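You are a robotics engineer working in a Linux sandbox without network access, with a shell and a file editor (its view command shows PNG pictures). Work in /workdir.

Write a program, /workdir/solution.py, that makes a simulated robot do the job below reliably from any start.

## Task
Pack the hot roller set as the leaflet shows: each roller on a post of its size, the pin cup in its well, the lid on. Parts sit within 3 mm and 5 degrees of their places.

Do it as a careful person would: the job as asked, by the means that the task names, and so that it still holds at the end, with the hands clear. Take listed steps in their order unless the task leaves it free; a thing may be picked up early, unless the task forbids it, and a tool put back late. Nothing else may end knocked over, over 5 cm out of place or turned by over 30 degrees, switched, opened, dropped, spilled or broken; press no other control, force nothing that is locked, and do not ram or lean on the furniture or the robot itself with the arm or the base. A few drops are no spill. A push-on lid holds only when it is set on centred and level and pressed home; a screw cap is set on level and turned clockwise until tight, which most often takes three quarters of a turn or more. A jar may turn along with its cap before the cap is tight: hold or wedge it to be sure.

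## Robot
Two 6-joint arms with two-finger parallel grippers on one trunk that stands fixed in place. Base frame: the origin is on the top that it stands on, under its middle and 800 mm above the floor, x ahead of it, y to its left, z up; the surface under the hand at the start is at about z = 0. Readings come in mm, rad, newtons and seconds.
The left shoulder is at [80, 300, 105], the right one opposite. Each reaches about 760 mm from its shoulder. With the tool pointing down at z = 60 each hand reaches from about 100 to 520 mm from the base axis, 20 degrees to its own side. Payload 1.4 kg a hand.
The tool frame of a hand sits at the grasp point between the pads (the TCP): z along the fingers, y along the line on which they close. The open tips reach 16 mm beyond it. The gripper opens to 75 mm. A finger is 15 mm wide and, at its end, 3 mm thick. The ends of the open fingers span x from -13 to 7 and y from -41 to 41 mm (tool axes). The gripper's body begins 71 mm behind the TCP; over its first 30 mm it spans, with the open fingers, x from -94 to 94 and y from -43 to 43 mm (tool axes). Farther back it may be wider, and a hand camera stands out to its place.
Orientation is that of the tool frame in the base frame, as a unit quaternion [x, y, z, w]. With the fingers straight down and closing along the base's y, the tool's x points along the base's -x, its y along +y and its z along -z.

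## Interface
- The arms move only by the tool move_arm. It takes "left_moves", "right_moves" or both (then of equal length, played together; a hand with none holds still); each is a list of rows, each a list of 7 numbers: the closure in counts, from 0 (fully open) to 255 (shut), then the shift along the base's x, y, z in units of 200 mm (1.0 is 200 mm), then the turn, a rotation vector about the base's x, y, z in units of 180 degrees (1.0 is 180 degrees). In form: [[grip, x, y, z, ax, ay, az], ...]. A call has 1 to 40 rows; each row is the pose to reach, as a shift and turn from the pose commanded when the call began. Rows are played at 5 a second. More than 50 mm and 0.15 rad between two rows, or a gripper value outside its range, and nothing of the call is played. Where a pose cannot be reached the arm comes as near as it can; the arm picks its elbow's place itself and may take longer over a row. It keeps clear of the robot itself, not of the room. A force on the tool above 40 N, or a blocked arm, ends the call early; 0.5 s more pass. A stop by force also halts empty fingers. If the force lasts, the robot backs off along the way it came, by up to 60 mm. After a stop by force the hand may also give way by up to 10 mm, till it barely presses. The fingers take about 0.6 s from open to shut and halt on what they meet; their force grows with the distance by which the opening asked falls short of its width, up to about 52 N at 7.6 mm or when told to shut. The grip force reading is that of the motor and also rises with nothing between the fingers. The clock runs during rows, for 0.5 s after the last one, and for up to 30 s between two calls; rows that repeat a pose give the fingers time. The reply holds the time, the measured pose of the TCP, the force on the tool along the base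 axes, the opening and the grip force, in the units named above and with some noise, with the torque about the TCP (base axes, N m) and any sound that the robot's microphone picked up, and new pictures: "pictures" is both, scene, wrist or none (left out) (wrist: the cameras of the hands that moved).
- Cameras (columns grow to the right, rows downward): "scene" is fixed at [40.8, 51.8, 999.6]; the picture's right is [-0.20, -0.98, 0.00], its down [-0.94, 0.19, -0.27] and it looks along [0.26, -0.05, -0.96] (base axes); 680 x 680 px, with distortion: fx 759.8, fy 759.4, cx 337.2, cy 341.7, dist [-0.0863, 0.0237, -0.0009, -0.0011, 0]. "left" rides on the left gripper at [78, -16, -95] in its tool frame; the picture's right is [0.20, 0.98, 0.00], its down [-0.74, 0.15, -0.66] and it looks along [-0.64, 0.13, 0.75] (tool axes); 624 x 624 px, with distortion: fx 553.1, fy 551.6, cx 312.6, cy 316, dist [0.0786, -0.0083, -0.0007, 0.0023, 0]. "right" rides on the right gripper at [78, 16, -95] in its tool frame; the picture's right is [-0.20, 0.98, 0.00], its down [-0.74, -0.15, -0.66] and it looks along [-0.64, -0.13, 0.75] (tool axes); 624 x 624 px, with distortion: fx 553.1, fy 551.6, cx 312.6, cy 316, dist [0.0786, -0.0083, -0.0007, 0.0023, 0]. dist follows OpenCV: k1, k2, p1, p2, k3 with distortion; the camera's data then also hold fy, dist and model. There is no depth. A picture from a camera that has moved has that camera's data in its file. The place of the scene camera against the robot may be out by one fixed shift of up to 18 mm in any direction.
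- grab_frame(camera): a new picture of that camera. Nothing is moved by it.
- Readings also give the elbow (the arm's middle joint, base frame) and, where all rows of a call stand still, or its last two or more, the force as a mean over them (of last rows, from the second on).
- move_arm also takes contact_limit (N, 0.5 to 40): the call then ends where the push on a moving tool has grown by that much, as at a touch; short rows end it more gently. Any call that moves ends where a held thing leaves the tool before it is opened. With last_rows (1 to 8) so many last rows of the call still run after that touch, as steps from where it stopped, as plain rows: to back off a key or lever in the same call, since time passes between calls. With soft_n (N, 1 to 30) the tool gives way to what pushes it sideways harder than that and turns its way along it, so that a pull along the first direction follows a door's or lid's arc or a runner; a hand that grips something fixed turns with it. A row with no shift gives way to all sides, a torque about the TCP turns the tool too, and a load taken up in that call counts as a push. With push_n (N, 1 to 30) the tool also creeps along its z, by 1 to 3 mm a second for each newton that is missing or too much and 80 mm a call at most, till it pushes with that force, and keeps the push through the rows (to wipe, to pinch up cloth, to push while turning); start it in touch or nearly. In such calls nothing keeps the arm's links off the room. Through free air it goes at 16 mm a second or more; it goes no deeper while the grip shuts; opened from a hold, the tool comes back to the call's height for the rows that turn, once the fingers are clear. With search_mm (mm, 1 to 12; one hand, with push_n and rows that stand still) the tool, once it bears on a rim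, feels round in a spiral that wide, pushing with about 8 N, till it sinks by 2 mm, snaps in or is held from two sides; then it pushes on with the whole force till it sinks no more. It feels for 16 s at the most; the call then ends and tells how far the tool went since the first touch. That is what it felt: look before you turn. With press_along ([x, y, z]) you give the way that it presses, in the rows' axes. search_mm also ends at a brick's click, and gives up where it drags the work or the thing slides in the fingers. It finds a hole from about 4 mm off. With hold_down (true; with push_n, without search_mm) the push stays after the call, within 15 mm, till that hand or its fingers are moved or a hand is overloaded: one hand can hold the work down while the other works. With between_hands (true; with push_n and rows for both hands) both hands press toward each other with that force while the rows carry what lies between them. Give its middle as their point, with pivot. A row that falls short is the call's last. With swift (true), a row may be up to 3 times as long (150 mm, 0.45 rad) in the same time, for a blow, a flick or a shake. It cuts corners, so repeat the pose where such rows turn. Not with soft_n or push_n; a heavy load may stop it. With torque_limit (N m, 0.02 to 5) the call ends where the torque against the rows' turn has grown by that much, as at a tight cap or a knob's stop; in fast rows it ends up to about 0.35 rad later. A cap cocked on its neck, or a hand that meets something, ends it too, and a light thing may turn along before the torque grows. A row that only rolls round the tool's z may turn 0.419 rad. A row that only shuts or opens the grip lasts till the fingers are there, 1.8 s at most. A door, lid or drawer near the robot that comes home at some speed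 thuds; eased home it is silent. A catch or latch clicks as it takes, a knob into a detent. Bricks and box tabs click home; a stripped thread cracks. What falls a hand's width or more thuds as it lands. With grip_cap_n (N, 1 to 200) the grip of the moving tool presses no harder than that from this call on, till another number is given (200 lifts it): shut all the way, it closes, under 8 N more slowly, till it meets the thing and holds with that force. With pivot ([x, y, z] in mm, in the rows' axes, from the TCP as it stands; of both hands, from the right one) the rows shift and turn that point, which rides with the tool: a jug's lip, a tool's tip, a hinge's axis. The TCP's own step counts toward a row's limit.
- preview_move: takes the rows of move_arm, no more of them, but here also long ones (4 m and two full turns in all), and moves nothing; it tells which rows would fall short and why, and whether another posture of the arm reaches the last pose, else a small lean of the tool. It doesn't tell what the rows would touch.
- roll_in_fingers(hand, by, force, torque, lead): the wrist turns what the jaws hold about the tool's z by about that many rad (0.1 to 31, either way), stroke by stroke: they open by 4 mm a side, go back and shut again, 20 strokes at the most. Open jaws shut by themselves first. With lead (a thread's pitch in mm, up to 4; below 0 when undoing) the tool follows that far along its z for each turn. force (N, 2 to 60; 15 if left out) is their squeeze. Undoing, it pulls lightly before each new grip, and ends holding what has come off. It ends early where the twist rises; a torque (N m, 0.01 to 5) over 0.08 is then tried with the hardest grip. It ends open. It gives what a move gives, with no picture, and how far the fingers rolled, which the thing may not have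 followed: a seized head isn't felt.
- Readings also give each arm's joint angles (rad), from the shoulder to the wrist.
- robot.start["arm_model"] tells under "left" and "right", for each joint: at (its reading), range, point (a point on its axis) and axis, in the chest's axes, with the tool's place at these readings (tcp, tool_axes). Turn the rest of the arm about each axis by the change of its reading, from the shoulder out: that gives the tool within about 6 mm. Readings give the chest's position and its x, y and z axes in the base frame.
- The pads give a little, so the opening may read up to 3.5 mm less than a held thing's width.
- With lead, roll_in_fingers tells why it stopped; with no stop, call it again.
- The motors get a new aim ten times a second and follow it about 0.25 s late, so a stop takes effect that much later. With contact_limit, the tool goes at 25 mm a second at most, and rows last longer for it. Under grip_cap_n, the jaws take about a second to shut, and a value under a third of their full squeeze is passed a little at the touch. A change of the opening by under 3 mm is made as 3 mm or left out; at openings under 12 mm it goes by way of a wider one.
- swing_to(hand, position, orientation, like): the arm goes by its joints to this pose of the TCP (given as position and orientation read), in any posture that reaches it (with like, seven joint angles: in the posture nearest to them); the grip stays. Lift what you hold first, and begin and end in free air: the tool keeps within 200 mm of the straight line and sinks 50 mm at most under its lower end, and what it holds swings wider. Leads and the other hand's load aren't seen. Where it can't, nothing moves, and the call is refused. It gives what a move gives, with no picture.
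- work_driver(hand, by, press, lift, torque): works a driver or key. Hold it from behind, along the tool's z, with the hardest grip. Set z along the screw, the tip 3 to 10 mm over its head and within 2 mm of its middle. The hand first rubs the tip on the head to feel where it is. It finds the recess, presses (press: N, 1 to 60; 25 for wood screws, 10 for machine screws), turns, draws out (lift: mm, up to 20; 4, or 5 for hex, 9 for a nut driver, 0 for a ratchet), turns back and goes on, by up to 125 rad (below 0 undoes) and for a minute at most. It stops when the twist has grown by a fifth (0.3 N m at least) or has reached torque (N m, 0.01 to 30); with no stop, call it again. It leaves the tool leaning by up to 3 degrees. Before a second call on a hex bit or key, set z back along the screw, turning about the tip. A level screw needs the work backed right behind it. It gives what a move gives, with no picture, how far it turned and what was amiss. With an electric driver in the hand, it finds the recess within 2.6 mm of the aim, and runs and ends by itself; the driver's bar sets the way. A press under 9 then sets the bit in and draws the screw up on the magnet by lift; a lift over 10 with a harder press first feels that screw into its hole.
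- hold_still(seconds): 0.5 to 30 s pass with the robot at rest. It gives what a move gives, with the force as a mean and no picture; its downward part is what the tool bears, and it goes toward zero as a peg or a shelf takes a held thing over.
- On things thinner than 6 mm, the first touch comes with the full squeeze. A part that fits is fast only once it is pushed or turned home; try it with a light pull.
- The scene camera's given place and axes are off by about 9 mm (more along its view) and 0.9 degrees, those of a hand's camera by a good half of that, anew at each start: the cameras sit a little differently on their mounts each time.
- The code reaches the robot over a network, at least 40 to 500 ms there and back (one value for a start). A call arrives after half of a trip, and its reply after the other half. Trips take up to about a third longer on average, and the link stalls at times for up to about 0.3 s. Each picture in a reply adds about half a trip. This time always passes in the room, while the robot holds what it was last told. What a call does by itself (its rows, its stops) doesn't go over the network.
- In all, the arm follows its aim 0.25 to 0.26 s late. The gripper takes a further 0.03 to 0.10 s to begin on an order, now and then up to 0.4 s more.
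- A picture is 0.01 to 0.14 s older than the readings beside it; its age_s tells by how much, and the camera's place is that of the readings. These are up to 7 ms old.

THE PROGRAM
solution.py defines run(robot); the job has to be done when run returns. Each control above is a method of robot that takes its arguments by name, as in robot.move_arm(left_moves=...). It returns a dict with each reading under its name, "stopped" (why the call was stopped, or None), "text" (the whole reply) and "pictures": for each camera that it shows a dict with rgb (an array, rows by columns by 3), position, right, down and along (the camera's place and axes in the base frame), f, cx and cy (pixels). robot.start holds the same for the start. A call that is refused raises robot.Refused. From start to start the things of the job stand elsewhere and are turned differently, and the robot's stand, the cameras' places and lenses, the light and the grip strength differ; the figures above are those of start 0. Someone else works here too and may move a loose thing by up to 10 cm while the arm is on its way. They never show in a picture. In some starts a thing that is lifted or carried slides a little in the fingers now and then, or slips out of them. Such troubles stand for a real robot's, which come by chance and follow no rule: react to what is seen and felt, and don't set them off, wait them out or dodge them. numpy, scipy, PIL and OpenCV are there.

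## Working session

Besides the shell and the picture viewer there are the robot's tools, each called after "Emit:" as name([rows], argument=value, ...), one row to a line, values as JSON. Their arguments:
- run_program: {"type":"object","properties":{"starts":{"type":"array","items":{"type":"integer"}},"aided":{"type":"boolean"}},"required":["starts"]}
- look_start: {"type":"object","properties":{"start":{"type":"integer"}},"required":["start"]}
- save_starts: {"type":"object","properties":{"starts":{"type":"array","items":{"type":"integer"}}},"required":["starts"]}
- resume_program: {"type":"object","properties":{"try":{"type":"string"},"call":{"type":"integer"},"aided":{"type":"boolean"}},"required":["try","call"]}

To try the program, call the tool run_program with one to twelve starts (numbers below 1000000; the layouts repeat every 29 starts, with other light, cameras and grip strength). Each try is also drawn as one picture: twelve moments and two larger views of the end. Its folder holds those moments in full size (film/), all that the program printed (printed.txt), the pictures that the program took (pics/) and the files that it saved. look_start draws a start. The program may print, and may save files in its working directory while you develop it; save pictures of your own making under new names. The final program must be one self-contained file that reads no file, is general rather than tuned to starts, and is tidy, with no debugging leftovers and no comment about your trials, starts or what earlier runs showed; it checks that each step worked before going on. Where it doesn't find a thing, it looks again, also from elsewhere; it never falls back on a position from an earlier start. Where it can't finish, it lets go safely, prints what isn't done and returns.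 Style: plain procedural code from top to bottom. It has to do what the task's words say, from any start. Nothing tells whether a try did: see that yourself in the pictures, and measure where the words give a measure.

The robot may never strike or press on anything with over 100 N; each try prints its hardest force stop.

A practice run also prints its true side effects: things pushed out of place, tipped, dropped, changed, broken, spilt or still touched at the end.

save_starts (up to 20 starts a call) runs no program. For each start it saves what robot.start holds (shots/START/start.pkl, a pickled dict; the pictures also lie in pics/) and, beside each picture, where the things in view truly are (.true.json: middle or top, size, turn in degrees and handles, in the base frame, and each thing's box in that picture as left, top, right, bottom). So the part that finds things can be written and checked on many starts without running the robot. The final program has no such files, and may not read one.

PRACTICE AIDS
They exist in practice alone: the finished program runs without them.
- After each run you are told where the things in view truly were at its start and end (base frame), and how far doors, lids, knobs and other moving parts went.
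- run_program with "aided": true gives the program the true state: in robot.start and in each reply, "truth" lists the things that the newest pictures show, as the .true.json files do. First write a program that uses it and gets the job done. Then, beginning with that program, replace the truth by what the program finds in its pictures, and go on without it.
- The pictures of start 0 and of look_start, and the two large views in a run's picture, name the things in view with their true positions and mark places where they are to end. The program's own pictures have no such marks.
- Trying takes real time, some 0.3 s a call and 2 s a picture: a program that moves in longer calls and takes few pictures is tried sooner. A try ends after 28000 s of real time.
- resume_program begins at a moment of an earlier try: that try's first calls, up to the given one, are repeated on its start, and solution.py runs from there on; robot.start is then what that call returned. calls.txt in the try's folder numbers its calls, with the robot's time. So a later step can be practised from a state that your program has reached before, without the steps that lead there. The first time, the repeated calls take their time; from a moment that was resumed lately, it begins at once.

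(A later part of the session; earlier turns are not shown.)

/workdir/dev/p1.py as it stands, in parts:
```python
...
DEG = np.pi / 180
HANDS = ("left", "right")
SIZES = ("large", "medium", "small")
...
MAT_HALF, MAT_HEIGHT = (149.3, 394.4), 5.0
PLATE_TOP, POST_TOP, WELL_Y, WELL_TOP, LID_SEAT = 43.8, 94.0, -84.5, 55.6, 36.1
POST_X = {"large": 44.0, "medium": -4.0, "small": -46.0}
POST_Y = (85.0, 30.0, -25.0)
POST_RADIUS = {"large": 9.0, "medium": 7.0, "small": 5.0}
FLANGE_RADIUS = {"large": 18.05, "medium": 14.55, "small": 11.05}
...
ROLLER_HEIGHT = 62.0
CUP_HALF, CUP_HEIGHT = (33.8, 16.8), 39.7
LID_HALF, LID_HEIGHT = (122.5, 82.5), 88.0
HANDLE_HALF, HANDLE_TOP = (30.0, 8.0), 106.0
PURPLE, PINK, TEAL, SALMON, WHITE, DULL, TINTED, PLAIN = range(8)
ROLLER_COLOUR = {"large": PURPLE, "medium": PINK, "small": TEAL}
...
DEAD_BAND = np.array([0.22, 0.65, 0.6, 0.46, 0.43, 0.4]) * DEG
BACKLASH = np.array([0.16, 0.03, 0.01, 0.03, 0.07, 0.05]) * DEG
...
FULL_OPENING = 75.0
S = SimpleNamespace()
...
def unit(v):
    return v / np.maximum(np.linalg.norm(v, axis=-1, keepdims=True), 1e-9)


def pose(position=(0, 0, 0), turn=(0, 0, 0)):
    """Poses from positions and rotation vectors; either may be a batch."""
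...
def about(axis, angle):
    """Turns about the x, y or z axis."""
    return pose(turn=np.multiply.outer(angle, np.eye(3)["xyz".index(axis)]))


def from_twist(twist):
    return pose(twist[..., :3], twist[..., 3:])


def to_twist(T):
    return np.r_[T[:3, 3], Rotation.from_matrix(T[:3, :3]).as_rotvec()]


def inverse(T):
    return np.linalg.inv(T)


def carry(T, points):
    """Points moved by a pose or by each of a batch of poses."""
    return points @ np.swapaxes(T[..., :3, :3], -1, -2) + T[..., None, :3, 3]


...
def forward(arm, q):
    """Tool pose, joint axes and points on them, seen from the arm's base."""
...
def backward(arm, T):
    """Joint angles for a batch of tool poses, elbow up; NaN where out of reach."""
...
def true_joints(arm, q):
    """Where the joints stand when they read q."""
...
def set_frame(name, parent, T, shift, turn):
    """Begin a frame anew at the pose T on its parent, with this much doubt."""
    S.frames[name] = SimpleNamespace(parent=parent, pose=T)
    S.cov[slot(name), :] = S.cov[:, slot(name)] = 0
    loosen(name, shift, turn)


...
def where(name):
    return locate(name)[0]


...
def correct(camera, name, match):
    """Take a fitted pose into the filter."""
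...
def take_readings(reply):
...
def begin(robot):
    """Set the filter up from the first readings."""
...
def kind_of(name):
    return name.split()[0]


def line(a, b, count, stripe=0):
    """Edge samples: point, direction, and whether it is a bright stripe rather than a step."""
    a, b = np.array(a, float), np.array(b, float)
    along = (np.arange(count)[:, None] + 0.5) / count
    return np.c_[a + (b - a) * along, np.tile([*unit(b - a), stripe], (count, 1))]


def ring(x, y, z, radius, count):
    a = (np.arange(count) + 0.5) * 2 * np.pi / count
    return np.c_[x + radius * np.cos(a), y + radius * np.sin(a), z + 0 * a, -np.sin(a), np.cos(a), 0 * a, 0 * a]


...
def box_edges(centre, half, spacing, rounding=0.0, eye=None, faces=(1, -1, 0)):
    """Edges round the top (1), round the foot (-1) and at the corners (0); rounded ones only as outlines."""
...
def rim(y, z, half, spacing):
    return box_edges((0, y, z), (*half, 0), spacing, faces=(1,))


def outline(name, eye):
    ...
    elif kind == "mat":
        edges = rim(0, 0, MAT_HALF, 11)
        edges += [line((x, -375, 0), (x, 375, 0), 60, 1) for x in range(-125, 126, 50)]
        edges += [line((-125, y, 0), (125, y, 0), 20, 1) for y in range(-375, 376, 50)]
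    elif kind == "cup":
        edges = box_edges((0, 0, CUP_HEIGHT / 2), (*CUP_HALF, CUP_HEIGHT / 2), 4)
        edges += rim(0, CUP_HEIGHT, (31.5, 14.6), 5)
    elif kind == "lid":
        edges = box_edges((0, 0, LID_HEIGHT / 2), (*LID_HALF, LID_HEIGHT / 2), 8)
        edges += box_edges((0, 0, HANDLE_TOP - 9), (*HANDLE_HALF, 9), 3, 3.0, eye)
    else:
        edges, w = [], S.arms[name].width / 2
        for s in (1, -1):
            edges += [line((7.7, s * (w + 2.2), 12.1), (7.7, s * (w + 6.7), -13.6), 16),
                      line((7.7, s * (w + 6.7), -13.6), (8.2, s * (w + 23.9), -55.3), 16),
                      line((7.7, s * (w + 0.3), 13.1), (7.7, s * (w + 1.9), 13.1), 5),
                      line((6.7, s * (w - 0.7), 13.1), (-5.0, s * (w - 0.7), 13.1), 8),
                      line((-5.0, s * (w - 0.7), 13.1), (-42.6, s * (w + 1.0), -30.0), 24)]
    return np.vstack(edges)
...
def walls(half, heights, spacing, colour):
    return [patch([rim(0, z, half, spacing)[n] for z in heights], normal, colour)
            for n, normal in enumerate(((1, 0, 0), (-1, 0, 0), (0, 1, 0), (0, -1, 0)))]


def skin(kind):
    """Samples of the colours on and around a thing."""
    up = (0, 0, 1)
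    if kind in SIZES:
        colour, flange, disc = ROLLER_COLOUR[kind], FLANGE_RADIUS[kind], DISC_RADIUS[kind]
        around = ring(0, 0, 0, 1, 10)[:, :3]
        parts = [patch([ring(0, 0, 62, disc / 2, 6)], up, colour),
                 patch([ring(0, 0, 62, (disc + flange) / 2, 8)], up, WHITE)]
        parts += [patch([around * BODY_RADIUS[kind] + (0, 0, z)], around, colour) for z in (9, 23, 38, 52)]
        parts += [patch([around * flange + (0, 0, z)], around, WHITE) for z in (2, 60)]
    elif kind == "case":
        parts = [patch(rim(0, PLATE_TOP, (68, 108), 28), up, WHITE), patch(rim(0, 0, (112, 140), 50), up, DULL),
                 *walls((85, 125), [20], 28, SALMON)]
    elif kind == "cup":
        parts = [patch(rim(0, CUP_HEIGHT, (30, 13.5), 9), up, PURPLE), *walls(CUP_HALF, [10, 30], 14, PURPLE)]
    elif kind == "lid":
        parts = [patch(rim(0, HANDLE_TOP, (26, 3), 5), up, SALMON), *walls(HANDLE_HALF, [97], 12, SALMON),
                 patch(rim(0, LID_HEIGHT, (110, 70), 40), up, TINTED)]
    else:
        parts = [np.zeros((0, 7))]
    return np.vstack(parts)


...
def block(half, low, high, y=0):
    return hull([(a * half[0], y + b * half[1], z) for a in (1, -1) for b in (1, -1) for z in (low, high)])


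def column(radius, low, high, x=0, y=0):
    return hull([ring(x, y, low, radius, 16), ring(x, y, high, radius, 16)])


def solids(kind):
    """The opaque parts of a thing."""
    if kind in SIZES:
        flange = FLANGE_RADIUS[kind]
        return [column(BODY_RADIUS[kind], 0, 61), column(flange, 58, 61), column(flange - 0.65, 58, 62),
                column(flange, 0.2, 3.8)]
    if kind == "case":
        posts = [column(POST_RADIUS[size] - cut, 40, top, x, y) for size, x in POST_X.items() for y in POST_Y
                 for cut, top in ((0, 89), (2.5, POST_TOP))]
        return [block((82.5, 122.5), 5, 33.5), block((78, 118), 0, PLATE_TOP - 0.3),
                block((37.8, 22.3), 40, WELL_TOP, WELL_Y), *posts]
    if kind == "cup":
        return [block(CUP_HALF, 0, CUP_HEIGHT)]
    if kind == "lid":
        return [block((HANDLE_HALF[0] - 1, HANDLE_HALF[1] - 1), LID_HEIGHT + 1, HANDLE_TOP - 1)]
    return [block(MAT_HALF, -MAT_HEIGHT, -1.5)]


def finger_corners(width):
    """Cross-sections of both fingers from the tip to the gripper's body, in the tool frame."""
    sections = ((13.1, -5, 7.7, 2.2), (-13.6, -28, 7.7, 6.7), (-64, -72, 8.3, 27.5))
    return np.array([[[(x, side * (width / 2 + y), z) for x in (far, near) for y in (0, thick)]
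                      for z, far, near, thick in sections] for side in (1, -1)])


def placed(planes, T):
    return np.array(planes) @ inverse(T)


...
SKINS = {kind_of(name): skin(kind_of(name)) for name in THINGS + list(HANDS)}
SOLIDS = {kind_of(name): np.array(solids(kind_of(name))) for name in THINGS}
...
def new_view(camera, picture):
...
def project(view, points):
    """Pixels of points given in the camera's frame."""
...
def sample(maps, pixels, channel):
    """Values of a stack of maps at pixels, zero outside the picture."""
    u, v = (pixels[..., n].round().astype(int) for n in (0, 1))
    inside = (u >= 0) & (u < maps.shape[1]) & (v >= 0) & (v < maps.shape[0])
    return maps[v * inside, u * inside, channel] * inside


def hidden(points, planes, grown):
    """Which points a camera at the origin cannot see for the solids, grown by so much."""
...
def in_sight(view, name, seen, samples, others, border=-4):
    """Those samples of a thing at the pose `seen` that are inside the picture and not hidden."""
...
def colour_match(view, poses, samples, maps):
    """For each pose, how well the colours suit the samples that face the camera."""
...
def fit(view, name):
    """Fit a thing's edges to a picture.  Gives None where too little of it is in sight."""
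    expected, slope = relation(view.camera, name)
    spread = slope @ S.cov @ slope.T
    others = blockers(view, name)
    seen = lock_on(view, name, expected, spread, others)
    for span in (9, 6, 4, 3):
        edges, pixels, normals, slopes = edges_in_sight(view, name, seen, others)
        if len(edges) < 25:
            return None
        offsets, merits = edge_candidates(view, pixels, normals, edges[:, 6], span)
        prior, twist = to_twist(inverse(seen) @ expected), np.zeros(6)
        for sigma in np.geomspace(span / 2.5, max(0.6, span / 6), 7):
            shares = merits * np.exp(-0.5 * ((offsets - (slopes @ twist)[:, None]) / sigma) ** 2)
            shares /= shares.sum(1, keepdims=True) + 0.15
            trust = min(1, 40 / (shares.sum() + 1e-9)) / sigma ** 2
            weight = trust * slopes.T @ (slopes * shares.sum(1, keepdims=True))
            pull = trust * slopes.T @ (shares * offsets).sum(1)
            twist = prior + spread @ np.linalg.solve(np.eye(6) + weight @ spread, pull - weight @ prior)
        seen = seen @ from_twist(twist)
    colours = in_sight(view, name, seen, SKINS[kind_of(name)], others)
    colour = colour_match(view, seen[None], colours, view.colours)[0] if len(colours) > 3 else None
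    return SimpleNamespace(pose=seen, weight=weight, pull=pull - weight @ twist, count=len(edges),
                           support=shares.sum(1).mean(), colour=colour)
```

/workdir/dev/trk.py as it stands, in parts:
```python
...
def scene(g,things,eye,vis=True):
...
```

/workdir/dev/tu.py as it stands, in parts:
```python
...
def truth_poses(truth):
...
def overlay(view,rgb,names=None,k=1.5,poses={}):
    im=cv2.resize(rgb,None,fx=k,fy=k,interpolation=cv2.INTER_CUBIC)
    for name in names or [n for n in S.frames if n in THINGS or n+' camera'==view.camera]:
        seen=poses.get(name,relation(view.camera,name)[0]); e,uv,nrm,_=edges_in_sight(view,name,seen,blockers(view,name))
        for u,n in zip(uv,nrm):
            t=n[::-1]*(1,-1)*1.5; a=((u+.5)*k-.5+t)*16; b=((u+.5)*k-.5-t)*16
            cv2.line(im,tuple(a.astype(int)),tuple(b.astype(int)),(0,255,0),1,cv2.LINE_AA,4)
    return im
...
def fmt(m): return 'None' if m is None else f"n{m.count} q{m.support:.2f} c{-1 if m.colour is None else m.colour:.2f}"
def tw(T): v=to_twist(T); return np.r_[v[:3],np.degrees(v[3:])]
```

View /tmp/a.png

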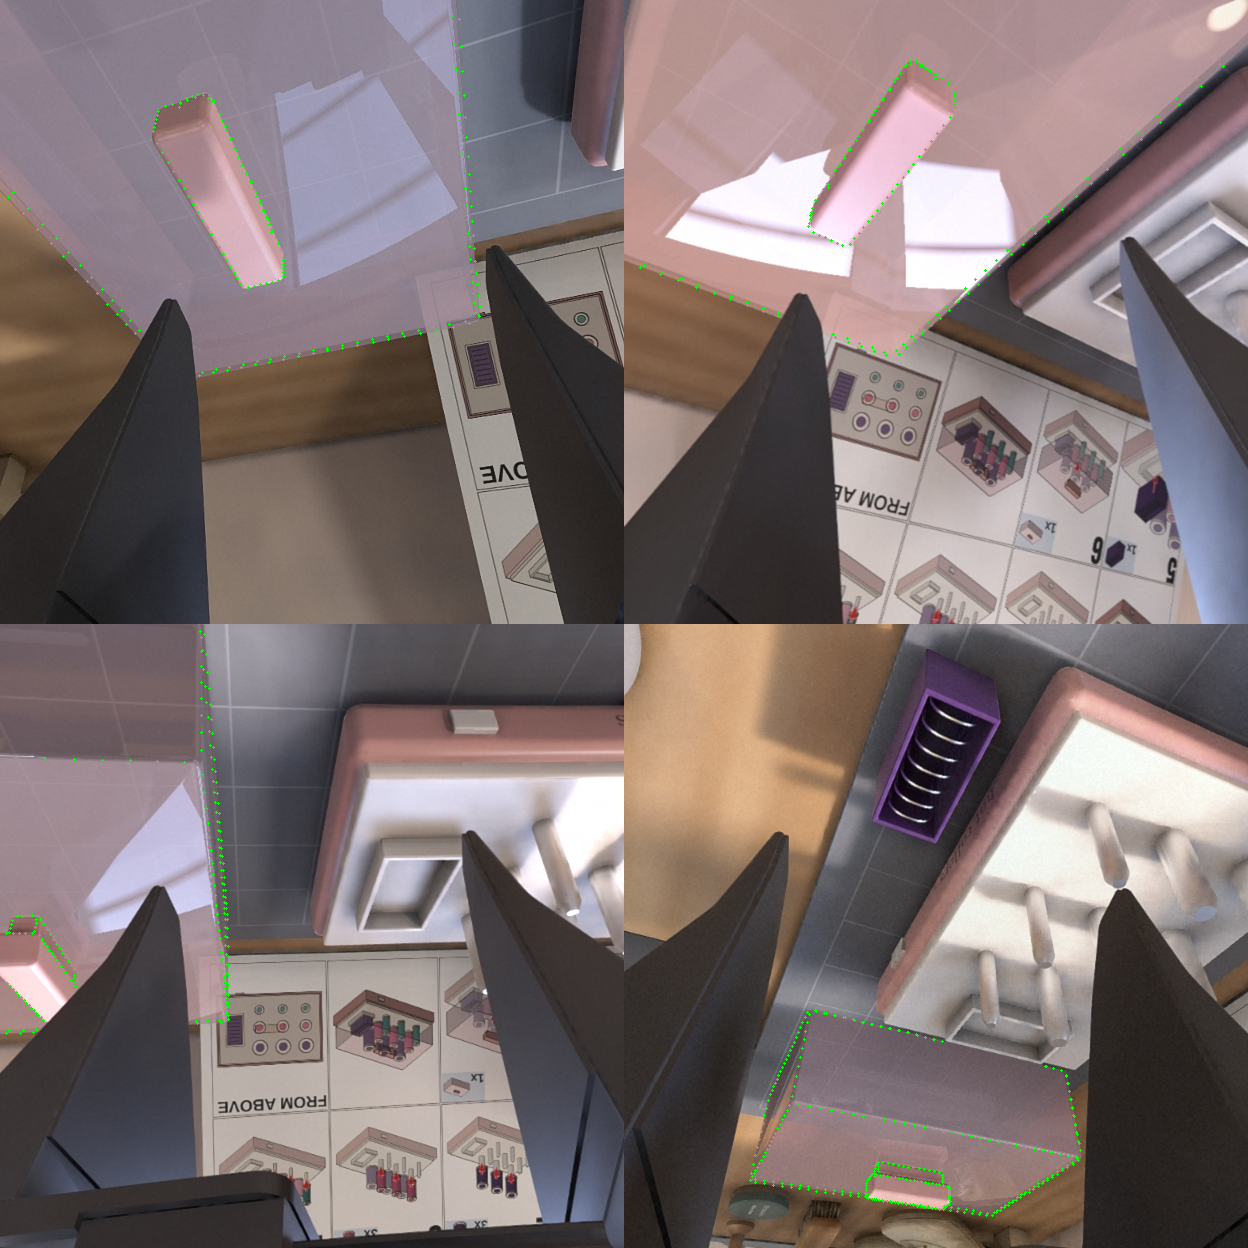

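```bash
cd /workdir/dev; cat > t4.py <<'E'
exec(open('p1.py').read()); exec(open('tu.py').read())
O=pickle.load(open('/tmp/lid.pkl','rb')); ims=[];lab=[]
X,Y,Z=np.eye(3); half=np.array([122.5,82.5,40]); c=np.array([0,0,40.])
pairs=[(s,u*Z) for u in(1,-1) for s in(X,-X,Y,-Y)]+[(a,b) for a in(X,-X) for b in(Y,-Y)]
for k,o in enumerate(O):
    if o['good']<380 or o['h']=='scene': continue
    v,T=o['v'],o['seen']; eye=inverse(T)[:3,3]
    for f,s in pairs:
        m=c+(f+s)*half; al=np.cross(f,s)*(half-4); fa,fb=(eye-m)@f>0,(eye-m)@s>0
        if fa==fb: continue
        E=line(m-al,m+al,60); P=carry(T,E[:,:3]); uv=project(v,P); ok=(P[:,2]>20)&((uv>14)&(uv<v.size-14)).all(1)&~hidden(P,o['o'],3)
        if ok.sum()<25: continue
        E=E[ok]; d=unit(E[:,:3]-eye); n=unit(np.cross(d,E[:,3:6])); n*=np.sign(n@(f+s))[:,None]; t=np.arange(-7,4,.25)
        q=project(v,carry(T,(E[:,None,:3]+t[:,None]*n[:,None]).reshape(-1,3))).reshape(len(E),-1,2).astype(np.float32)
        pr=cv2.remap(np.sqrt(o['rgb'].astype(np.float32)/255+.02),q,None,cv2.INTER_LINEAR).mean(0); gr=np.linalg.norm(pr[2:]-pr[:-2],axis=1)
        pk=[i for i in range(1,len(gr)-1) if gr[i]>gr[i-1] and gr[i]>=gr[i+1] and gr[i]>.006]
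        print(k,f.astype(int),s.astype(int),'n',(n.mean(0)@f).round(2),(n.mean(0)@s).round(2),'d',int(np.linalg.norm(E[:,:3]-eye,axis=1).mean()),[(float(t[i+1]),int(gr[i]*1000)) for i in pk])
E
python3 t4.py | awk 'NR%2==1' | head -40
```

```text
4 [ 0 -1  0] [0 0 1] n 0.89 0.45 d 245 [(-3.75, 45), (-1.0, 120)]
8 [ 0 -1  0] [0 0 1] n 0.98 0.19 d 225 [(-5.5, 27), (-3.25, 50), (-2.5, 24), (-1.0, 204)]
10 [ 0 -1  0] [0 0 1] n 0.95 0.31 d 217 [(-3.5, 37), (-2.75, 25), (-1.75, 91), (-1.0, 139)]
11 [ 0 -1  0] [0 0 1] n 0.97 0.24 d 224 [(-4.75, 6), (-3.5, 40), (-2.75, 31), (-1.75, 110), (-1.0, 160)]
12 [ 0 -1  0] [0 0 1] n 1.0 0.05 d 213 [(-4.75, 7), (-3.25, 34), (-2.5, 29), (-1.75, 88), (-0.75, 143), (2.0, 31), (2.75, 35)]
15 [-1  0  0] [ 0 -1  0] n 0.83 0.56 d 458 [(-4.25, 38), (-3.25, 19), (-2.25, 90)]
17 [-1  0  0] [ 0 -1  0] n 0.78 0.63 d 416 [(-4.5, 46), (-3.5, 25), (-2.25, 96)]
18 [-1  0  0] [ 0 -1  0] n 0.79 0.62 d 594 [(-4.5, 18), (-2.5, 44)]
19 [-1  0  0] [ 0 -1  0] n 0.8 0.6 d 482 [(-4.5, 32), (-3.5, 13), (-2.5, 72)]
23 [-1  0  0] [ 0 -1  0] n 0.39 0.92 d 396 [(-2.5, 15), (-0.75, 14), (0.25, 17), (1.0, 19), (2.0, 21), (3.0, 19)]
27 [0 1 0] [0 0 1] n 0.26 0.97 d 719 [(-3.75, 8), (2.0, 13)]
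29 [-1  0  0] [0 0 1] n 0.36 0.93 d 722 [(-0.75, 23)]
30 [-1  0  0] [0 0 1] n 0.39 0.92 d 567 [(-0.25, 17), (2.5, 6)]
30 [-1  0  0] [ 0 -1  0] n 0.82 0.58 d 508 [(-2.75, 13)]
32 [-1  0  0] [ 0 -1  0] n 0.93 0.37 d 519 [(-3.0, 6)]
33 [0 1 0] [0 0 1] n 0.24 0.97 d 781 [(3.0, 15)]
37 [-1  0  0] [ 0 -1  0] n 0.03 1.0 d 411 [(-6.5, 11), (-3.0, 35), (-1.25, 25)]
39 [0 1 0] [0 0 1] n 0.19 0.98 d 721 [(-0.75, 6), (-0.25, 6)]
40 [-1  0  0] [0 0 1] n 0.53 0.85 d 550 [(-4.0, 24), (-1.0, 55)]
40 [-1  0  0] [ 0 -1  0] n 0.77 0.64 d 503 [(-4.75, 27), (-3.75, 14), (-2.75, 52)]
41 [0 1 0] [0 0 1] n 0.32 0.95 d 599 [(-3.5, 10), (0.75, 62)]
42 [-1  0  0] [0 0 1] n 0.43 0.91 d 601 [(-3.5, 20), (-0.75, 61), (2.75, 6)]
43 [-1  0  0] [0 0 1] n 0.47 0.89 d 536 [(-4.0, 20), (-1.0, 43), (1.5, 8)]
44 [-1  0  0] [0 0 1] n 0.51 0.86 d 683 [(-3.75, 22), (-1.0, 51)]
44 [-1  0  0] [ 0 -1  0] n 0.87 0.49 d 619 [(-4.5, 15), (-2.25, 37)]
45 [-1  0  0] [ 0 -1  0] n 0.73 0.68 d 458 [(-4.5, 27), (-3.5, 9), (-2.5, 49)]
46 [-1  0  0] [ 0 -1  0] n 0.7 0.71 d 518 [(-4.5, 27), (-2.5, 48)]
```

```bash
cd /workdir/dev; python3 - <<'E'
s=open('p1.py').read()
s=s.replace("""LID_HALF, LID_HEIGHT = (122.5, 82.5), 88.0
HANDLE_HALF, HANDLE_TOP = (30.0, 8.0), 106.0""","""LID_HALF, LID_HEIGHT = (121.5, 81.5), 80.0
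HANDLE_HALF, HANDLE_FOOT, HANDLE_TOP = (35.0, 8.0), 92.0, 106.0""")
s=s.replace("""        edges = box_edges((0, 0, LID_HEIGHT / 2), (*LID_HALF, LID_HEIGHT / 2), 8)
        edges += box_edges((0, 0, HANDLE_TOP - 9), (*HANDLE_HALF, 9), 3, 3.0, eye)
""","""        edges = box_edges((0, 0, LID_HEIGHT / 2), (*LID_HALF, LID_HEIGHT / 2), 6, faces=(1, -1))
        edges += box_edges((0, 0, LID_HEIGHT / 2), (*LID_HALF, LID_HEIGHT / 2), 6, 2.0, eye, faces=(0,))
        edges += box_edges((0, 0, HANDLE_FOOT + 7), (*HANDLE_HALF, 7), 3, 1.5, eye)
""")
s=s.replace("""*walls(HANDLE_HALF, [97], 12, SALMON)""","""*walls(HANDLE_HALF, [99], 14, SALMON)""").replace("rim(0, HANDLE_TOP, (26, 3), 5)","rim(0, HANDLE_TOP, (31, 4), 6)")
s=s.replace("""        return [block((HANDLE_HALF[0] - 1, HANDLE_HALF[1] - 1), LID_HEIGHT + 1, HANDLE_TOP - 1)]
""","""        return [block(np.subtract(LID_HALF, 0.6), 0, LID_HEIGHT), block((30, 5), LID_HEIGHT, HANDLE_TOP - 1),
                block(np.subtract(HANDLE_HALF, 0.4), HANDLE_FOOT + 0.4, HANDLE_TOP - 0.4)]
""")
open('p1.py','w').write(s)
E
cat > p2.py <<'E'


# ---------------------------------------------------------------------------- finding and following things

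def is_true(match):
    return match is not None and match.support > 0.55 and (match.colour is None or match.colour > 0.5)


def follow(view, name):
    """Correct the filter by one thing.  True: seen; False: not where it should be; None: out of sight."""
    if name not in S.frames:
        return None
    match = fit(view, name)
    if is_true(match):
        correct(view.camera, name, match)
    return None if match is None else is_true(match)


def take_view(camera):
    return new_view(camera, S.robot.grab_frame(camera=camera)["pictures"][camera])


def look(camera, *names):
    """Take a picture, set the camera by the things at rest, and say whether the named ones were seen."""
    view = take_view(camera)
    for name in THINGS:
        if name not in names and name in S.frames and S.frames[name].parent not in HANDS:
            follow(view, name)
    return view, [follow(view, name) for name in names]


def beyond_mat(points):
    """How far points lie outside the mat's edge; below zero on the mat."""
    if "mat" not in S.frames:
        return np.full(len(points), -100.0)
    return (np.abs(carry(inverse(where("mat")), points)[:, :2]) - MAT_HALF).max(1)


def floor_height(points):
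    return MAT_HEIGHT * (beyond_mat(points) < 0)


def stances(kind):
    """The ways a thing can rest, each with a step round the vertical and a colour found at some height."""
    if kind in SIZES:
        radius, colour = FLANGE_RADIUS[kind], ROLLER_COLOUR[kind]
        lying = pose((-ROLLER_HEIGHT / 2, 0, radius), (0, 90 * DEG, 0))
        return [(np.eye(4), [0], colour, ROLLER_HEIGHT), (lying, range(0, 360, 15), colour, radius)]
    if kind == "cup":
        return [(np.eye(4), range(0, 180, 10), PURPLE, CUP_HEIGHT - 5)]
    if kind == "lid":
        return [(np.eye(4), range(0, 180, 8), SALMON, HANDLE_TOP)]
    return [(np.eye(4), range(0, 180, 8), WHITE, PLATE_TOP)]


def lay(name, T, shift, turn):
    """Note that a thing rests at T, give or take; across the mat's edge it may also lean."""
    on_edge = name not in ("case", "mat", "lid") and abs(beyond_mat(T[None, :3, 3])[0]) < 40
    height, lean = (2.5, 5 * DEG) if on_edge else (0.4, 0.3 * DEG)
    mix = T[:3, :3].T ** 2
    turn = np.sqrt(mix @ np.square([lean, lean, turn])) * (1, 1, kind_of(name) not in SIZES)
    set_frame(name, None, T, np.sqrt(mix @ np.square([shift, shift, height])), turn)


def guesses(view, kind):
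    """Poses on the table at which the picture has a thing's colours, the best first."""
    step = {"case": 9, "lid": 4}.get(kind, 3)
    x, y = np.meshgrid(np.arange(-90, 480, step), np.arange(-600, 600, step))
    spots = np.c_[x.ravel(), y.ravel(), 0 * x.ravel()].astype(float)
    spots[:, 2] = floor_height(spots)
    from_room = inverse(where(view.camera))
    blur = 0.4 * step * view.focal[0] / np.linalg.norm(from_room[:3, 3] + from_room[:3, :3] @ (250, 0, 0))
    maps = cv2.GaussianBlur(view.colours, (0, 0), blur)
    found = []
    for stance, yaws, colour, height in stances(kind):
        chosen = spots[sample(maps, project(view, carry(from_room, spots + (0, 0, height))), colour) > 0.25]
        if not len(chosen):
            continue
        poses = np.array([pose(chosen, (0, 0, yaw * DEG)) @ stance for yaw in yaws])
        scores = np.array([colour_match(view, from_room @ batch, SKINS[kind], maps) for batch in poses])
        best, scores = scores.argmax(0), scores.max(0)
        for _ in range(6):
            n = scores.argmax()
            if scores[n] < 0.4:
                break
            found.append((scores[n], poses[best[n], n]))
            scores[np.linalg.norm(chosen - chosen[n], axis=1) < 5 * step] = 0
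    return [T for _, T in sorted(found, key=lambda item: -item[0])]


def is_taken(name, T):
    """Whether a thing at T would stand in another one."""
    points = carry(T, BULK[kind_of(name)])
    return any(gaps(points, placed(OBSTACLES[kind_of(other)], where(other))).min() < -3.5
               for other in THINGS if other in S.frames and other not in (name, "mat"))


def find(view, names):
    """Search a picture for things whose place is not known, and take the best fits that do not clash."""
    trials = []
    for kind in dict.fromkeys(kind_of(name) for name in names):
        name = next(name for name in names if kind_of(name) == kind)
        doubt = (8, 6 * DEG) if kind == "case" else (3, 7 * DEG)
        for T in guesses(view, kind):
            for turned in (T, T @ about("z", np.pi))[:1 + (kind == "case")]:
                lay(name, turned, *doubt)
                match = fit(view, name)
                if is_true(match) and match.colour is not None:
                    trials.append((match.support + 0.5 * match.colour, kind, turned, doubt, match))
                del S.frames[name]
    for _, kind, T, doubt, match in sorted(trials, key=lambda trial: -trial[0]):
        name = next((name for name in names if kind_of(name) == kind and name not in S.frames), None)
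        if name and not is_taken(name, where(view.camera) @ match.pose):
            lay(name, T, *doubt)
            correct(view.camera, name, match)


def missing():
    return [name for name in THINGS if name not in S.frames and name != "mat"]


def take_stock(view):
    """Check all loose things against a picture, and search it for those that are not in their places."""
    if "case" not in S.frames:
        find(view, ["case"])
    if "case" in S.frames and "mat" not in S.frames:
        lay("mat", where("case"), 30, 4 * DEG)
        if not follow(view, "mat"):
            del S.frames["mat"]
    for name in THINGS[2:]:
        if name in S.frames and S.frames[name].parent is None and follow(view, name) is False:
            del S.frames[name]
    if "case" in S.frames:
        find(view, missing())


# ---------------------------------------------------------------------------- room to move

def bulk(kind):
    """Points on a thing's outside."""
    if kind in SIZES:
        return np.vstack([ring(0, 0, z, FLANGE_RADIUS[kind], 8) for z in (0, 20, 41, 62)]
                         + [ring(0, 0, z, 0, 1) for z in (0, 31, 62)])[:, :3]
    half, top = {"cup": (CUP_HALF, CUP_HEIGHT), "lid": (LID_HALF, LID_HEIGHT), "case": ((85, 125), 36)}[kind]
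    edges = box_edges((0, 0, top / 2), (*half, top / 2), top / 4)
    return np.vstack([np.vstack(edges)[:, :3], (0, 0, top / 2)])


def hand_points(width):
    """Points on the outside of a hand, in the tool frame."""
    corners = finger_corners(width)
    corners[:, 0, :, 2] = 15
    fingers = [corners[:, n] + share * (corners[:, n + 1] - corners[:, n])
               for n, count in ((0, 3), (1, 4)) for share in np.arange(count + n) / count]
    fingers = np.reshape(fingers, (-1, 4, 3))
    fingers = np.concatenate([fingers, (fingers[:, :2] + fingers[:, 2:]) / 2], 1).reshape(-1, 3)
    return np.vstack([fingers, HAND_BODY])


def gaps(points, planes):
    """How far each point is at least from all the solids; below zero inside one."""
    flat = np.c_[points.reshape(-1, 3), np.ones(points.size // 3)].T.astype(np.float32)
    nearest = np.min([(solid.astype(np.float32) @ flat).max(0) for solid in planes], 0)
    return nearest.reshape(points.shape[:-1])


def obstacles(*without):
    """The solids in the room: table, camera pole, the leaflet behind the mat, and the things at rest."""
    parts = [[block((2000, 2000), -100, 0), column(52, 0, 30, *POLE), column(32, 0, 900, *POLE)]]
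    if "mat" in S.frames:
        behind = where("mat") if where("mat")[0, 0] > 0 else where("mat") @ about("z", np.pi)
        parts.append(placed([block((100, 260), -40, 290)], behind @ pose((162, 0, 0), (0, 0.3, 0)) @ pose((100, 0, 0))))
    parts += [placed(OBSTACLES[kind_of(name)], where(name)) for name in THINGS
              if name in S.frames and name not in without and S.frames[name].parent not in HANDS]
    return np.concatenate(parts)


def held_by(hand):
    return next((name for name in THINGS if name in S.frames and S.frames[name].parent == hand), None)


def moving_points(hand):
    """Points on a hand and on what it holds, in the tool frame."""
    points, name = hand_points(S.arms[hand].width), held_by(hand)
    return np.vstack([points, carry(S.frames[name].pose, BULK[kind_of(name)])]) if name else points


POLE = (-25, 0)
BULK = {kind: bulk(kind) for kind in (*SIZES, "cup", "lid", "case")}
OBSTACLES = {**SOLIDS, **{size: [column(FLANGE_RADIUS[size], 0, ROLLER_HEIGHT)] for size in SIZES}}
OBSTACLES["case"] = [block((85, 125), 0, 36), *SOLIDS["case"][1:3],
                     *(column(POST_RADIUS[size], 40, POST_TOP, x, y) for size, x in POST_X.items() for y in POST_Y)]
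OBSTACLES["mat"] = [block(MAT_HALF, -MAT_HEIGHT, 0)]
HAND_BODY = np.vstack([*box_edges((-44, 0, -82), (45, 60, 15), 25), *box_edges((78, 0, -95), (18, 34, 18), 25),
                       ring(-44, 0, -150, 45, 8), ring(-85, 0, -170, 40, 8)])[:, :3]


# ---------------------------------------------------------------------------- moving

def joints_now(hand):
    return true_joints(S.arms[hand], S.arms[hand].q)


def joints_for(hand, T):
    return backward(S.arms[hand], inverse(where(hand + " base")) @ T @ inverse(S.frames[hand].pose))


def tools_at(hand, path):
    return where(hand + " base") @ np.array([forward(S.arms[hand], q)[0] for q in path]) @ S.frames[hand].pose


def leeway(hand, q):
    """How far the joints are from their stops, and the elbow from full stretch; -1 out of reach."""
    arm = S.arms[hand]
    low = np.maximum(arm.limits[:, 0] + np.maximum(arm.offsets, 0), [-9, -9, 0.5, -9, -9, -9])
    high = arm.limits[:, 1] + np.minimum(arm.offsets, 0)
    return np.nan_to_num(np.minimum(q - low, high - q).min(-1), nan=-1)


def tool_pose(position, heading, pitch):
    """The tool with its fingers down, their tips swung forward by pitch, facing along heading."""
    return pose(position) @ about("z", heading) @ about("y", np.pi - pitch)


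def heading_to(hand, point):
    return np.arctan2(*(np.asarray(point)[:2] - S.arms[hand].base[:2])[::-1])


def raised(T, height):
    return pose((0, 0, height)) @ T


def play(hand, path, pressing=False, **options):
    """Run through joint angles, one a row, taking up each joint's slack where it turns round.

    Gives why the call was stopped, if it was.  When pressing, what the arm falls short by is
    remembered and taken back by the next move; in free air it is made up for instead.
    """
    arm = S.arms[hand]
    begin_q, last, slack = arm.q, joints_now(hand), arm.lead + arm.lash
    origin, play_room = last, 0.9 * DEAD_BAND + BACKLASH
    wanted, first = np.clip(slack, -play_room, play_room), forward(arm, begin_q)[0]
    rows = []
    for q in path:
        moving = np.abs(q - last) > 0.03 * DEG
        wanted, last = np.where(moving, np.sign(q - last) * play_room, wanted), np.where(moving, q, last)
        asked = last - origin + wanted - slack
        T = forward(arm, begin_q + asked)[0]
        turn = Rotation.from_matrix(T[:3, :3] @ first[:3, :3].T).as_rotvec()
        rows.append([float(v) for v in (255 * (1 - arm.opening / FULL_OPENING),
                                        *(T[:3, 3] - first[:3, 3]) / 200, *turn / np.pi)])
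    reply = S.robot.move_arm(**{hand + "_moves": rows}, **options)
    take_readings(reply)
    moved, band = arm.q - begin_q, 0.9 * DEAD_BAND
    arm.lead = arm.lead + asked - moved
    if not pressing:
        driven = (np.abs(wanted) == play_room) & (np.abs(moved) > 0.2 * DEG)
        arm.lead = np.where(driven, np.sign(wanted) * band, np.clip(arm.lead, -band, band))
    if reply["stopped"]:
        arm.lead = np.zeros(6)
    arm.parked = False
    return reply["stopped"]


def between(hand, a, b, step):
    """Joint angles from a, left out, to b, so that the tool goes about `step` a row at most."""
    A, B = (forward(S.arms[hand], q)[0] for q in (a, b))
    way = max(np.linalg.norm(B[:3, 3] - A[:3, 3]), np.abs(b - a)[0] * np.hypot(*A[:2, 3]),
              np.abs(b - a)[0] * np.hypot(*B[:2, 3]), 330 * np.linalg.norm(to_twist(inverse(A) @ B)[3:]))
    return list(np.linspace(a, b, int(way / step) + 2)[1:])


def straight(hand, goal, step):
    """Joint angles along the straight line to a tool pose."""
    start = where(hand)
    twist = to_twist(inverse(start) @ goal)
    count = int(max(np.linalg.norm(twist[:3]), 200 * np.linalg.norm(twist[3:])) / step) + 1
    return joints_for(hand, start @ from_twist(np.linspace(0 * twist, twist, count + 1)[1:]))


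def glide(hand, goal, step=8, **options):
    """Go straight to a tool pose.  Gives why that did not work, if it did not."""
    path = straight(hand, goal, step)
    if leeway(hand, path).min() < 0:
        return "out of reach"
    return play(hand, [*path, path[-1]], **options)


def settle(hand, goal, tolerance):
    """Close in on a tool pose in free air."""
    for _ in range(6):
        miss = to_twist(inverse(where(hand)) @ goal)
        if max(np.linalg.norm(miss[:3]), 70 * np.linalg.norm(miss[3:])) < tolerance:
            break
        stopped = glide(hand, goal)
        if stopped:
            return stopped
    return None


def climb(hand, q, points, height):
    """Joint angles that take the points up to a height: straight up, then by the shoulder alone."""
    path = []
    T = tools_at(hand, [q])[0]
    while (lacking := height - carry(T, points)[:, 2].min()) > 1 and len(path) < 16:
        up = joints_for(hand, raised(T, min(lacking, 18)))
        q = up if leeway(hand, up) > 0.06 else q - (0, min(lacking, 18) / 450, 0, 0, 0, 0)
        T = tools_at(hand, [q])[0]
        path.append(q)
    return path


def route(hand, goal):
    """Joint angles to a tool pose: directly where that is free, else up, over all things and down."""
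    start, end = joints_now(hand), joints_for(hand, goal)
    points, solids_about = moving_points(hand), obstacles()

    def room(path):
        return gaps(carry(tools_at(hand, path), points), solids_about).min()

    if room(between(hand, start, end, 8)) > min(20, room([start, end]) - 1):
        return between(hand, start, end, 25)
    tops = [where(name)[2, 3] + (HANDLE_TOP if name == "lid" else ROLLER_HEIGHT)
            for name in THINGS if name in S.frames and S.frames[name].parent not in HANDS]
    height = max(MAT_HEIGHT + HANDLE_TOP, *tops) + 16
    up, down = ([q, *climb(hand, q, points, height)] for q in (start, end))
    crossings = []
    for corner in (None, np.r_[up[-1][0], down[-1][1:]], np.r_[down[-1][0], up[-1][1:]]):
        stops = [up[-1], down[-1]] if corner is None else [up[-1], corner, down[-1]]
        way = [q for a, b in zip(stops, stops[1:]) for q in between(hand, a, b, 28)]
        crossings.append([[q, *climb(hand, q, points, height - 3)][-1] for q in way])
    return [*up[1:], *max(crossings, key=lambda way: min(room(way), 12)), *down[-2::-1]]


def travel(hand, goal):
    """Take a hand to a tool pose, with the other hand out of the way.  Gives why it failed, if it did."""
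    if leeway(hand, joints_for(hand, goal)) < 0:
        return "out of reach"
    path, rest = [joints_now(hand)], route(hand, goal)
    for q in rest:
        path += between(hand, path[-1], q, 33)
    path = path[1:] + [path[-1]]
    for first in range(0, len(path), 24):
        stopped = play(hand, path[first:first + 24])
        if stopped:
            return stopped
    return None


def grip(hand, opening, force=None):
    S.arms[hand].opening = min(opening, FULL_OPENING)
    options = {"grip_cap_n": force} if force else {}
    return play(hand, [joints_now(hand)] * 3, **options)


def park(hand):
    """Fold an arm away to its own side."""
    arm = S.arms[hand]
    if not arm.parked:
        heading = np.sign(arm.base[1]) * 55 * DEG
        position = arm.base + (230 * np.cos(heading), 230 * np.sin(heading), 195)
        arm.parked = not travel(hand, tool_pose(position, heading, 15 * DEG))


def other(hand):
    return HANDS[hand == "left"]


def viewpoint(hand, target, turn=0.0, height=180):
    """A tool pose from which the hand's camera sees a point, or None."""
    heading = heading_to(hand, target) + turn
    for pitch in np.array([10, 0, 20, -10, 30, -20, 40]) * DEG:
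        eye = carry(tool_pose((0, 0, height), heading, pitch), S.frames[hand + " camera"].pose[None, :3, 3])[0]
        back = (eye[2] - target[2]) * np.tan(pitch + 28 * DEG) * np.array([np.cos(heading), np.sin(heading)])
        T = tool_pose((*(target[:2] - back - eye[:2]), height), heading, pitch)
        if leeway(hand, joints_for(hand, T)) > 0.15 and gaps(carry(T, moving_points(hand)), obstacles()).min() > 25:
            return T
    return None


def calibrate(hand):
    """Learn an arm's errors by looking at the case from several sides."""
    park(other(hand))
    middle, seen = carry(where("case"), np.array([[0, 0, PLATE_TOP]]))[0], 0
    for turn, height in ((0, 200), (35, 180), (-35, 165), (15, 220), (-15, 200), (0, 165)):
        T = viewpoint(hand, middle, turn * DEG, height)
        if T is not None and not travel(hand, T):
            seen += bool(look(hand)[0] and follow(take_view(hand), "case"))
        if seen == 3:
            break
    return seen > 0
E
cat > t5.py <<'E'
exec(open('p1.py').read()); exec(open('p2.py').read()); exec(open('tu.py').read())
import sys
tot=0
for i in map(int,sys.argv[1:]):
    s=pickle.load(open(f'../shots/{i}/start.pkl','rb')); tr=json.load(open(glob.glob(f"../shots/{i}/pics/*scene.true.json")[0]))['things']
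    begin(SimpleNamespace(start=s)); t=time.time(); v=new_view('scene',s['pictures']['scene']); take_stock(v); t=time.time()-t
    if 'case' not in S.frames: print(i,'NO CASE'); continue
    G=truth_poses(tr)['case']@inverse(where('case')); bad=[]; es=[]
    for n in THINGS[2:]:
        if n not in S.frames: continue
        k=kind_of(n); c=carry(G@where(n),np.array([[0,0,{'cup':20,'lid':53}.get(k,31)]]))[0]
        e=min(np.linalg.norm(c-x['centre']) for x in tr if 'size' in x and k in x['name']); es.append(e)
        if e>4: bad.append((n,round(e),c.round().tolist()))
    print(i,f'{t:.1f}s','G',tw(G).round()[[0,1,5]],'mat' if 'mat' in S.frames else 'NOMAT','missing',missing(),'bad',bad,'med',np.median(es).round(1))
    Image.fromarray(overlay(v,s['pictures']['scene']['rgb'])).save(f'/tmp/s{i}.png')
E
(python3 t5.py $(seq 0 19) > /tmp/o1 2>&1 &  python3 t5.py $(seq 20 39) > /tmp/o2 2>&1; wait); cat /tmp/o1 /tmp/o2 | sed 's/ roller //g'
```

```text
0 6.0s G [-0. 37. -1.] mat missing ['lid'] bad [] med 1.4
1 6.6s G [-23.  37.   2.] mat missing ['lid'] bad [] med 1.3
2 5.7s G [-4. 32.  1.] mat missing ['lid'] bad [] med 0.9
3 6.1s G [ 3. 12.  1.] mat missing ['lid'] bad [] med 1.0
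4 6.6s G [ 0. 22.  2.] mat missing ['lid'] bad [] med 0.9
5 6.0s G [ -1. -45.   1.] NOMAT missing ['lid'] bad [('large3', 6, [303.0, 335.0, 34.0]), ('medium3', 5, [384.0, 335.0, 35.0]), ('small3', 5, [223.0, 335.0, 34.0]), ('cup', 5, [108.0, 129.0, 24.0])] med 3.7
6 6.6s G [-13.  30.  -1.] mat missing [] bad [] med 1.1
7 6.9s G [  1. -34.   0.] mat missing ['lid'] bad [] med 1.8
8 6.2s G [ 3. 17. -1.] mat missing ['lid'] bad [('cup', 9, [119.0, -19.0, 14.0])] med 1.3
9 6.8s G [15.  5. -0.] mat missing ['lid'] bad [] med 0.6
10 7.6s G [ 11. -59.  -1.] NOMAT missing ['lid'] bad [('large2', 5, [304.0, 384.0, 34.0]), ('medium3', 5, [384.0, 384.0, 34.0]), ('small3', 4, [223.0, 384.0, 34.0]), ('cup', 6, [50.0, 130.0, 24.0])] med 3.5
11 7.5s G [ -1. -32.  -1.] NOMAT missing ['large3', 'medium3'] bad [('medium2', 5, [113.0, -35.0, 36.0])] med 0.8
12 7.5s G [ 15. -45.   0.] mat missing ['medium3'] bad [] med 0.4
13 7.8s G [ 1. 23. -2.] mat missing [] bad [] med 1.1
14 6.6s G [-2. 11. -1.] mat missing ['lid'] bad [] med 1.3
15 5.8s G [ 1. 26. -0.] mat missing ['lid'] bad [] med 0.9
16 6.7s G [11. 29.  2.] mat missing [] bad [] med 0.9
17 6.1s G [ -5. -10.  -1.] mat missing ['lid'] bad [] med 1.0
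18 6.7s G [-13.  -2.   1.] mat missing ['lid'] bad [] med 1.0
19 6.8s G [ 7. 42. -1.] NOMAT missing ['medium3'] bad [('medium1', 4, [45.0, 155.0, 35.0])] med 2.0
20 5.7s G [ 3. 17. -0.] mat missing ['lid'] bad [] med 0.9
21 5.0s G [-9.  9.  0.] mat missing ['lid'] bad [] med 0.8
22 6.6s G [-4. -6.  0.] mat missing ['lid'] bad [] med 0.7
23 7.1s G [15. 17.  2.] mat missing ['lid'] bad [] med 0.9
24 7.1s G [ 7. -0. -0.] mat missing ['large3', 'medium3', 'lid'] bad [('medium2', 495, [420.0, -241.0, 13.0]), ('cup', 4, [183.0, 121.0, 21.0])] med 1.4
25 6.2s G [-16.  -5.  -0.] mat missing ['lid'] bad [] med 0.7
26 6.6s G [-13.  73.  -0.] NOMAT missing [] bad [('large2', 6, [381.0, 254.0, 35.0]), ('large3', 7, [302.0, 323.0, 35.0]), ('medium1', 4, [303.0, 186.0, 35.0]), ('medium2', 5, [224.0, 255.0, 35.0]), ('medium3', 8, [381.0, 322.0, 35.0]), ('small1', 5, [302.0, 255.0, 35.0]), ('small2', 7, [224.0, 323.0, 35.0]), ('small3', 4, [381.0, 186.0, 35.0]), ('cup', 6, [107.0, 109.0, 24.0])] med 5.0
27 6.7s G [-3. -6. -0.] mat missing ['lid'] bad [] med 1.1
28 7.1s G [-28. -40.  -0.] mat missing ['medium3', 'lid'] bad [('cup', 6, [119.0, 185.0, 17.0])] med 0.9
29 6.5s G [-16.  16.   1.] mat missing ['lid'] bad [] med 0.7
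30 6.2s G [-10.  35.  -1.] mat missing ['lid'] bad [] med 1.5
31 5.7s G [ 1. 24.  2.] mat missing ['lid'] bad [] med 0.9
32 6.0s G [-14. -12.  -1.] mat missing ['lid'] bad [('medium1', 6, [113.0, 33.0, 9.0])] med 1.5
33 7.6s G [-9. 40. -1.] mat missing ['lid'] bad [] med 1.6
34 7.5s G [  2. -12.   1.] mat missing ['lid'] bad [] med 1.0
35 5.3s G [ 3. 42.  2.] NOMAT missing ['large2', 'large3', 'small1', 'small2', 'small3'] bad [('large1', 4, [301.0, 284.0, 36.0]), ('medium1', 4, [383.0, 284.0, 36.0]), ('medium2', 9, [91.0, 18.0, 36.0]), ('medium3', 63, [379.0, 217.0, 36.0]), ('cup', 9, [89.0, 111.0, 25.0])] med 6.8
36 6.9s G [10. -2. -0.] mat missing ['lid'] bad [] med 0.8
37 6.5s G [-13.  24.   0.] mat missing ['lid'] bad [('cup', 6, [115.0, -19.0, 19.0])] med 0.8
38 6.1s G [-17.  -3.  -2.] mat missing [] bad [] med 1.2
39 7.6s G [-16.  14.   2.] mat missing ['medium3', 'lid'] bad [] med 0.9
```

```bash
cd /workdir/dev; python3 - <<'E'
s=open('p1.py').read()
old=s[s.index("        prior, twist = to_twist(inverse(seen) @ expected), np.zeros(6)"):s.index("    colours = in_sight(view, name, seen, SKINS[kind_of(name)], others)\n    colour =")]
new='''        swelling = ((pixels - pixels.mean(0)) * normals).sum(1) / np.linalg.norm(pixels.std(0))
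        prior, twist, swell = to_twist(inverse(seen) @ expected), np.zeros(6), 0
        for sigma in np.geomspace(span / 2.5, max(0.6, span / 6), 7):
            shares = merits * np.exp(-0.5 * ((offsets - (slopes @ twist + swell * swelling)[:, None]) / sigma) ** 2)
            shares /= shares.sum(1, keepdims=True) + 0.15
            terms = np.c_[slopes, swelling, (shares * offsets).sum(1) / (shares.sum(1) + 1e-9)]
            sums = terms.T @ (terms * shares.sum(1, keepdims=True)) * min(1, 40 / (shares.sum() + 1e-9)) / sigma ** 2
            # Blur makes a thing look a little larger or smaller; that must not be taken for distance.
            blame = sums[6] / (sums[6, 6] + 1 / 0.4 ** 2)
            sums -= np.outer(sums[6], blame)
            weight, pull = sums[:6, :6], sums[:6, 7]
            twist = prior + spread @ np.linalg.solve(np.eye(6) + weight @ spread, pull - weight @ prior)
            swell = blame[7] - blame[:6] @ twist
        seen = seen @ from_twist(twist)
'''
s=s.replace(old,new); open('p1.py','w').write(s)
s=open('p2.py').read()
s=s.replace("kind, turned, doubt, match))","kind, turned, match))").replace("for _, kind, T, doubt, match in","for _, kind, T, match in").replace("            lay(name, T, *doubt)\n            correct","            lay(name, T, 60, 30 * DEG)\n            correct")
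open('p2.py','w').write(s)
E
cat > t6.py <<'E'
exec(open('p1.py').read()); exec(open('p2.py').read()); exec(open('tu.py').read())
import sys
for i in map(int,sys.argv[1:]):
    s=pickle.load(open(f'../shots/{i}/start.pkl','rb')); tr=json.load(open(glob.glob(f"../shots/{i}/pics/*scene.true.json")[0]))['things']; TT=truth_poses(tr)
    begin(SimpleNamespace(start=s)); v=new_view('scene',s['pictures']['scene']); find(v,['case']); e=lambda:tw(inverse(TT['case'])@where('case'))[[0,1,5]].round()
    a=e(); lay('mat',where('case'),30,4*DEG); m=fit(v,'mat'); correct(v.camera,'mat',m); b=e(); d=tw(inverse(where('case'))@where('mat'))[[0,1,5]].round(); find(v,missing())
    print(i,a,b,e(),'mat',fmt(m),d,' '.join(f'{n[0]}{x.support:.2f}/{x.colour:.1f}'.replace('0.','.') for n in THINGS[2:] if n in S.frames and (x:=fit(v,n))))
E
(python3 t6.py 0 1 5 10 11 19 > /tmp/o1 2>&1 &  python3 t6.py 24 26 35 16 13 32 > /tmp/o2 2>&1; wait); cat /tmp/o1 /tmp/o2
```

```text
0 [ 0. -2.  0.] [-0. -1.  0.] [ 2. -1.  0.] mat n581 q0.65 c-1.00 [-1. -0.  0.] l.79/1.0 l.80/.9 l.78/.8 m.82/1.0 m.79/.9 m.81/.9 s.77/.9 s.79/.8 s.78/.8 c.71/1.0 l.72/.8
1 [  8. -11.  -1.] [ 9. -9. -1.] [ 9. -4. -1.] mat n614 q0.61 c-1.00 [-0. -0.  0.] l.77/.9 l.79/.9 l.77/.8 m.80/1.0 m.84/.9 m.81/.9 s.82/.9 s.83/.9 s.80/.9 c.66/1.0
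5 [ 6. -1. -1.] [ 3. -2. -1.] [-7. -4. -1.] mat n603 q0.57 c-1.00 [-1. -1.  0.] l.80/.9 l.78/.8 l.77/.8 m.83/.9 m.81/.9 m.79/.8 s.76/.8 s.76/.9 s.75/.9 c.81/1.0
10 [-12.  13.   1.] [-12.  12.   1.] [-15.   8.   1.] mat n572 q0.57 c-1.00 [-0. -0. -0.] l.75/.9 l.70/.8 l.68/.8 m.74/.9 m.78/.9 m.69/.9 s.69/.9 s.75/.9 s.67/.9 c.74/1.0
11 [ 7. -8.  1.] [ 7. -8.  1.] [ 4. -4.  1.] mat n600 q0.58 c-1.00 [-0. -0. -0.] l.74/.7 l.68/.7 l.68/.6 m.77/.9 m.78/.7 s.73/.8 s.73/.8 s.73/.8 c.77/1.0 l.76/1.0
19 [-9. -3.  2.] [-8.  0.  2.] [-19.  -3.   2.] mat n629 q0.41 c-1.00 [-1. 28. -0.] l.80/.9 l.79/.9 l.74/.8 m.82/.9 m.78/1.0 s.78/.9 s.78/.8 c.75/1.0 l.81/.7
24 [-10.   5.   0.] [-9.  7.  0.] [-11.   6.   0.] mat n621 q0.59 c-1.00 [-1.  0.  0.] l.80/.8 l.75/.8 m.83/.9 m.76/.8 m.54/.6 s.80/.9 s.79/.9 s.74/.8 c.73/1.0
26 [  5. -26.   0.] [  3. -10.  -0.] [ 2. -1. -0.] mat n625 q0.57 c-1.00 [ 1. -2. -0.] l.82/.9 l.81/.9 l.77/.8 m.83/.9 m.85/.9 m.68/.7 s.82/.9 s.83/.8 s.80/.8 c.66/1.0 l.78/.9
35 [ 16. -11.  -0.] [10. -9. -0.] [  8. -13.   0.] mat n581 q0.50 c-1.00 [-0.  2.  0.] l.76/.8 l.79/.6 l.68/.5 m.76/.7 m.80/.6 s.76/.7 s.68/.7 c.78/.7 l.74/1.0
16 [ -6. -16.  -2.] [ -8. -14.  -2.] [ -6. -14.  -2.] mat n614 q0.47 c-1.00 [ -1. -21.   0.] l.82/1.0 l.79/.9 l.78/.9 m.84/1.0 m.82/.9 m.80/.9 s.81/.9 s.78/.9 s.79/.9 c.72/1.0 l.71/1.0
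13 [-3.  5.  1.] [-5.  6.  1.] [-1.  5.  1.] mat n628 q0.60 c-1.00 [-1.  0. -0.] l.78/.9 l.79/.8 l.78/.9 m.80/.9 m.79/.9 m.71/.8 s.80/.9 s.79/.9 s.75/.9 c.66/1.0 l.78/.9
32 [14.  2.  0.] [13.  2.  0.] [12.  4.  0.] mat n590 q0.62 c-1.00 [-1. -0.  0.] l.76/.9 l.77/.8 l.79/.8 m.80/.9 m.83/.8 m.73/1.0 s.82/.9 s.81/.9 s.82/.8 c.76/1.0
```

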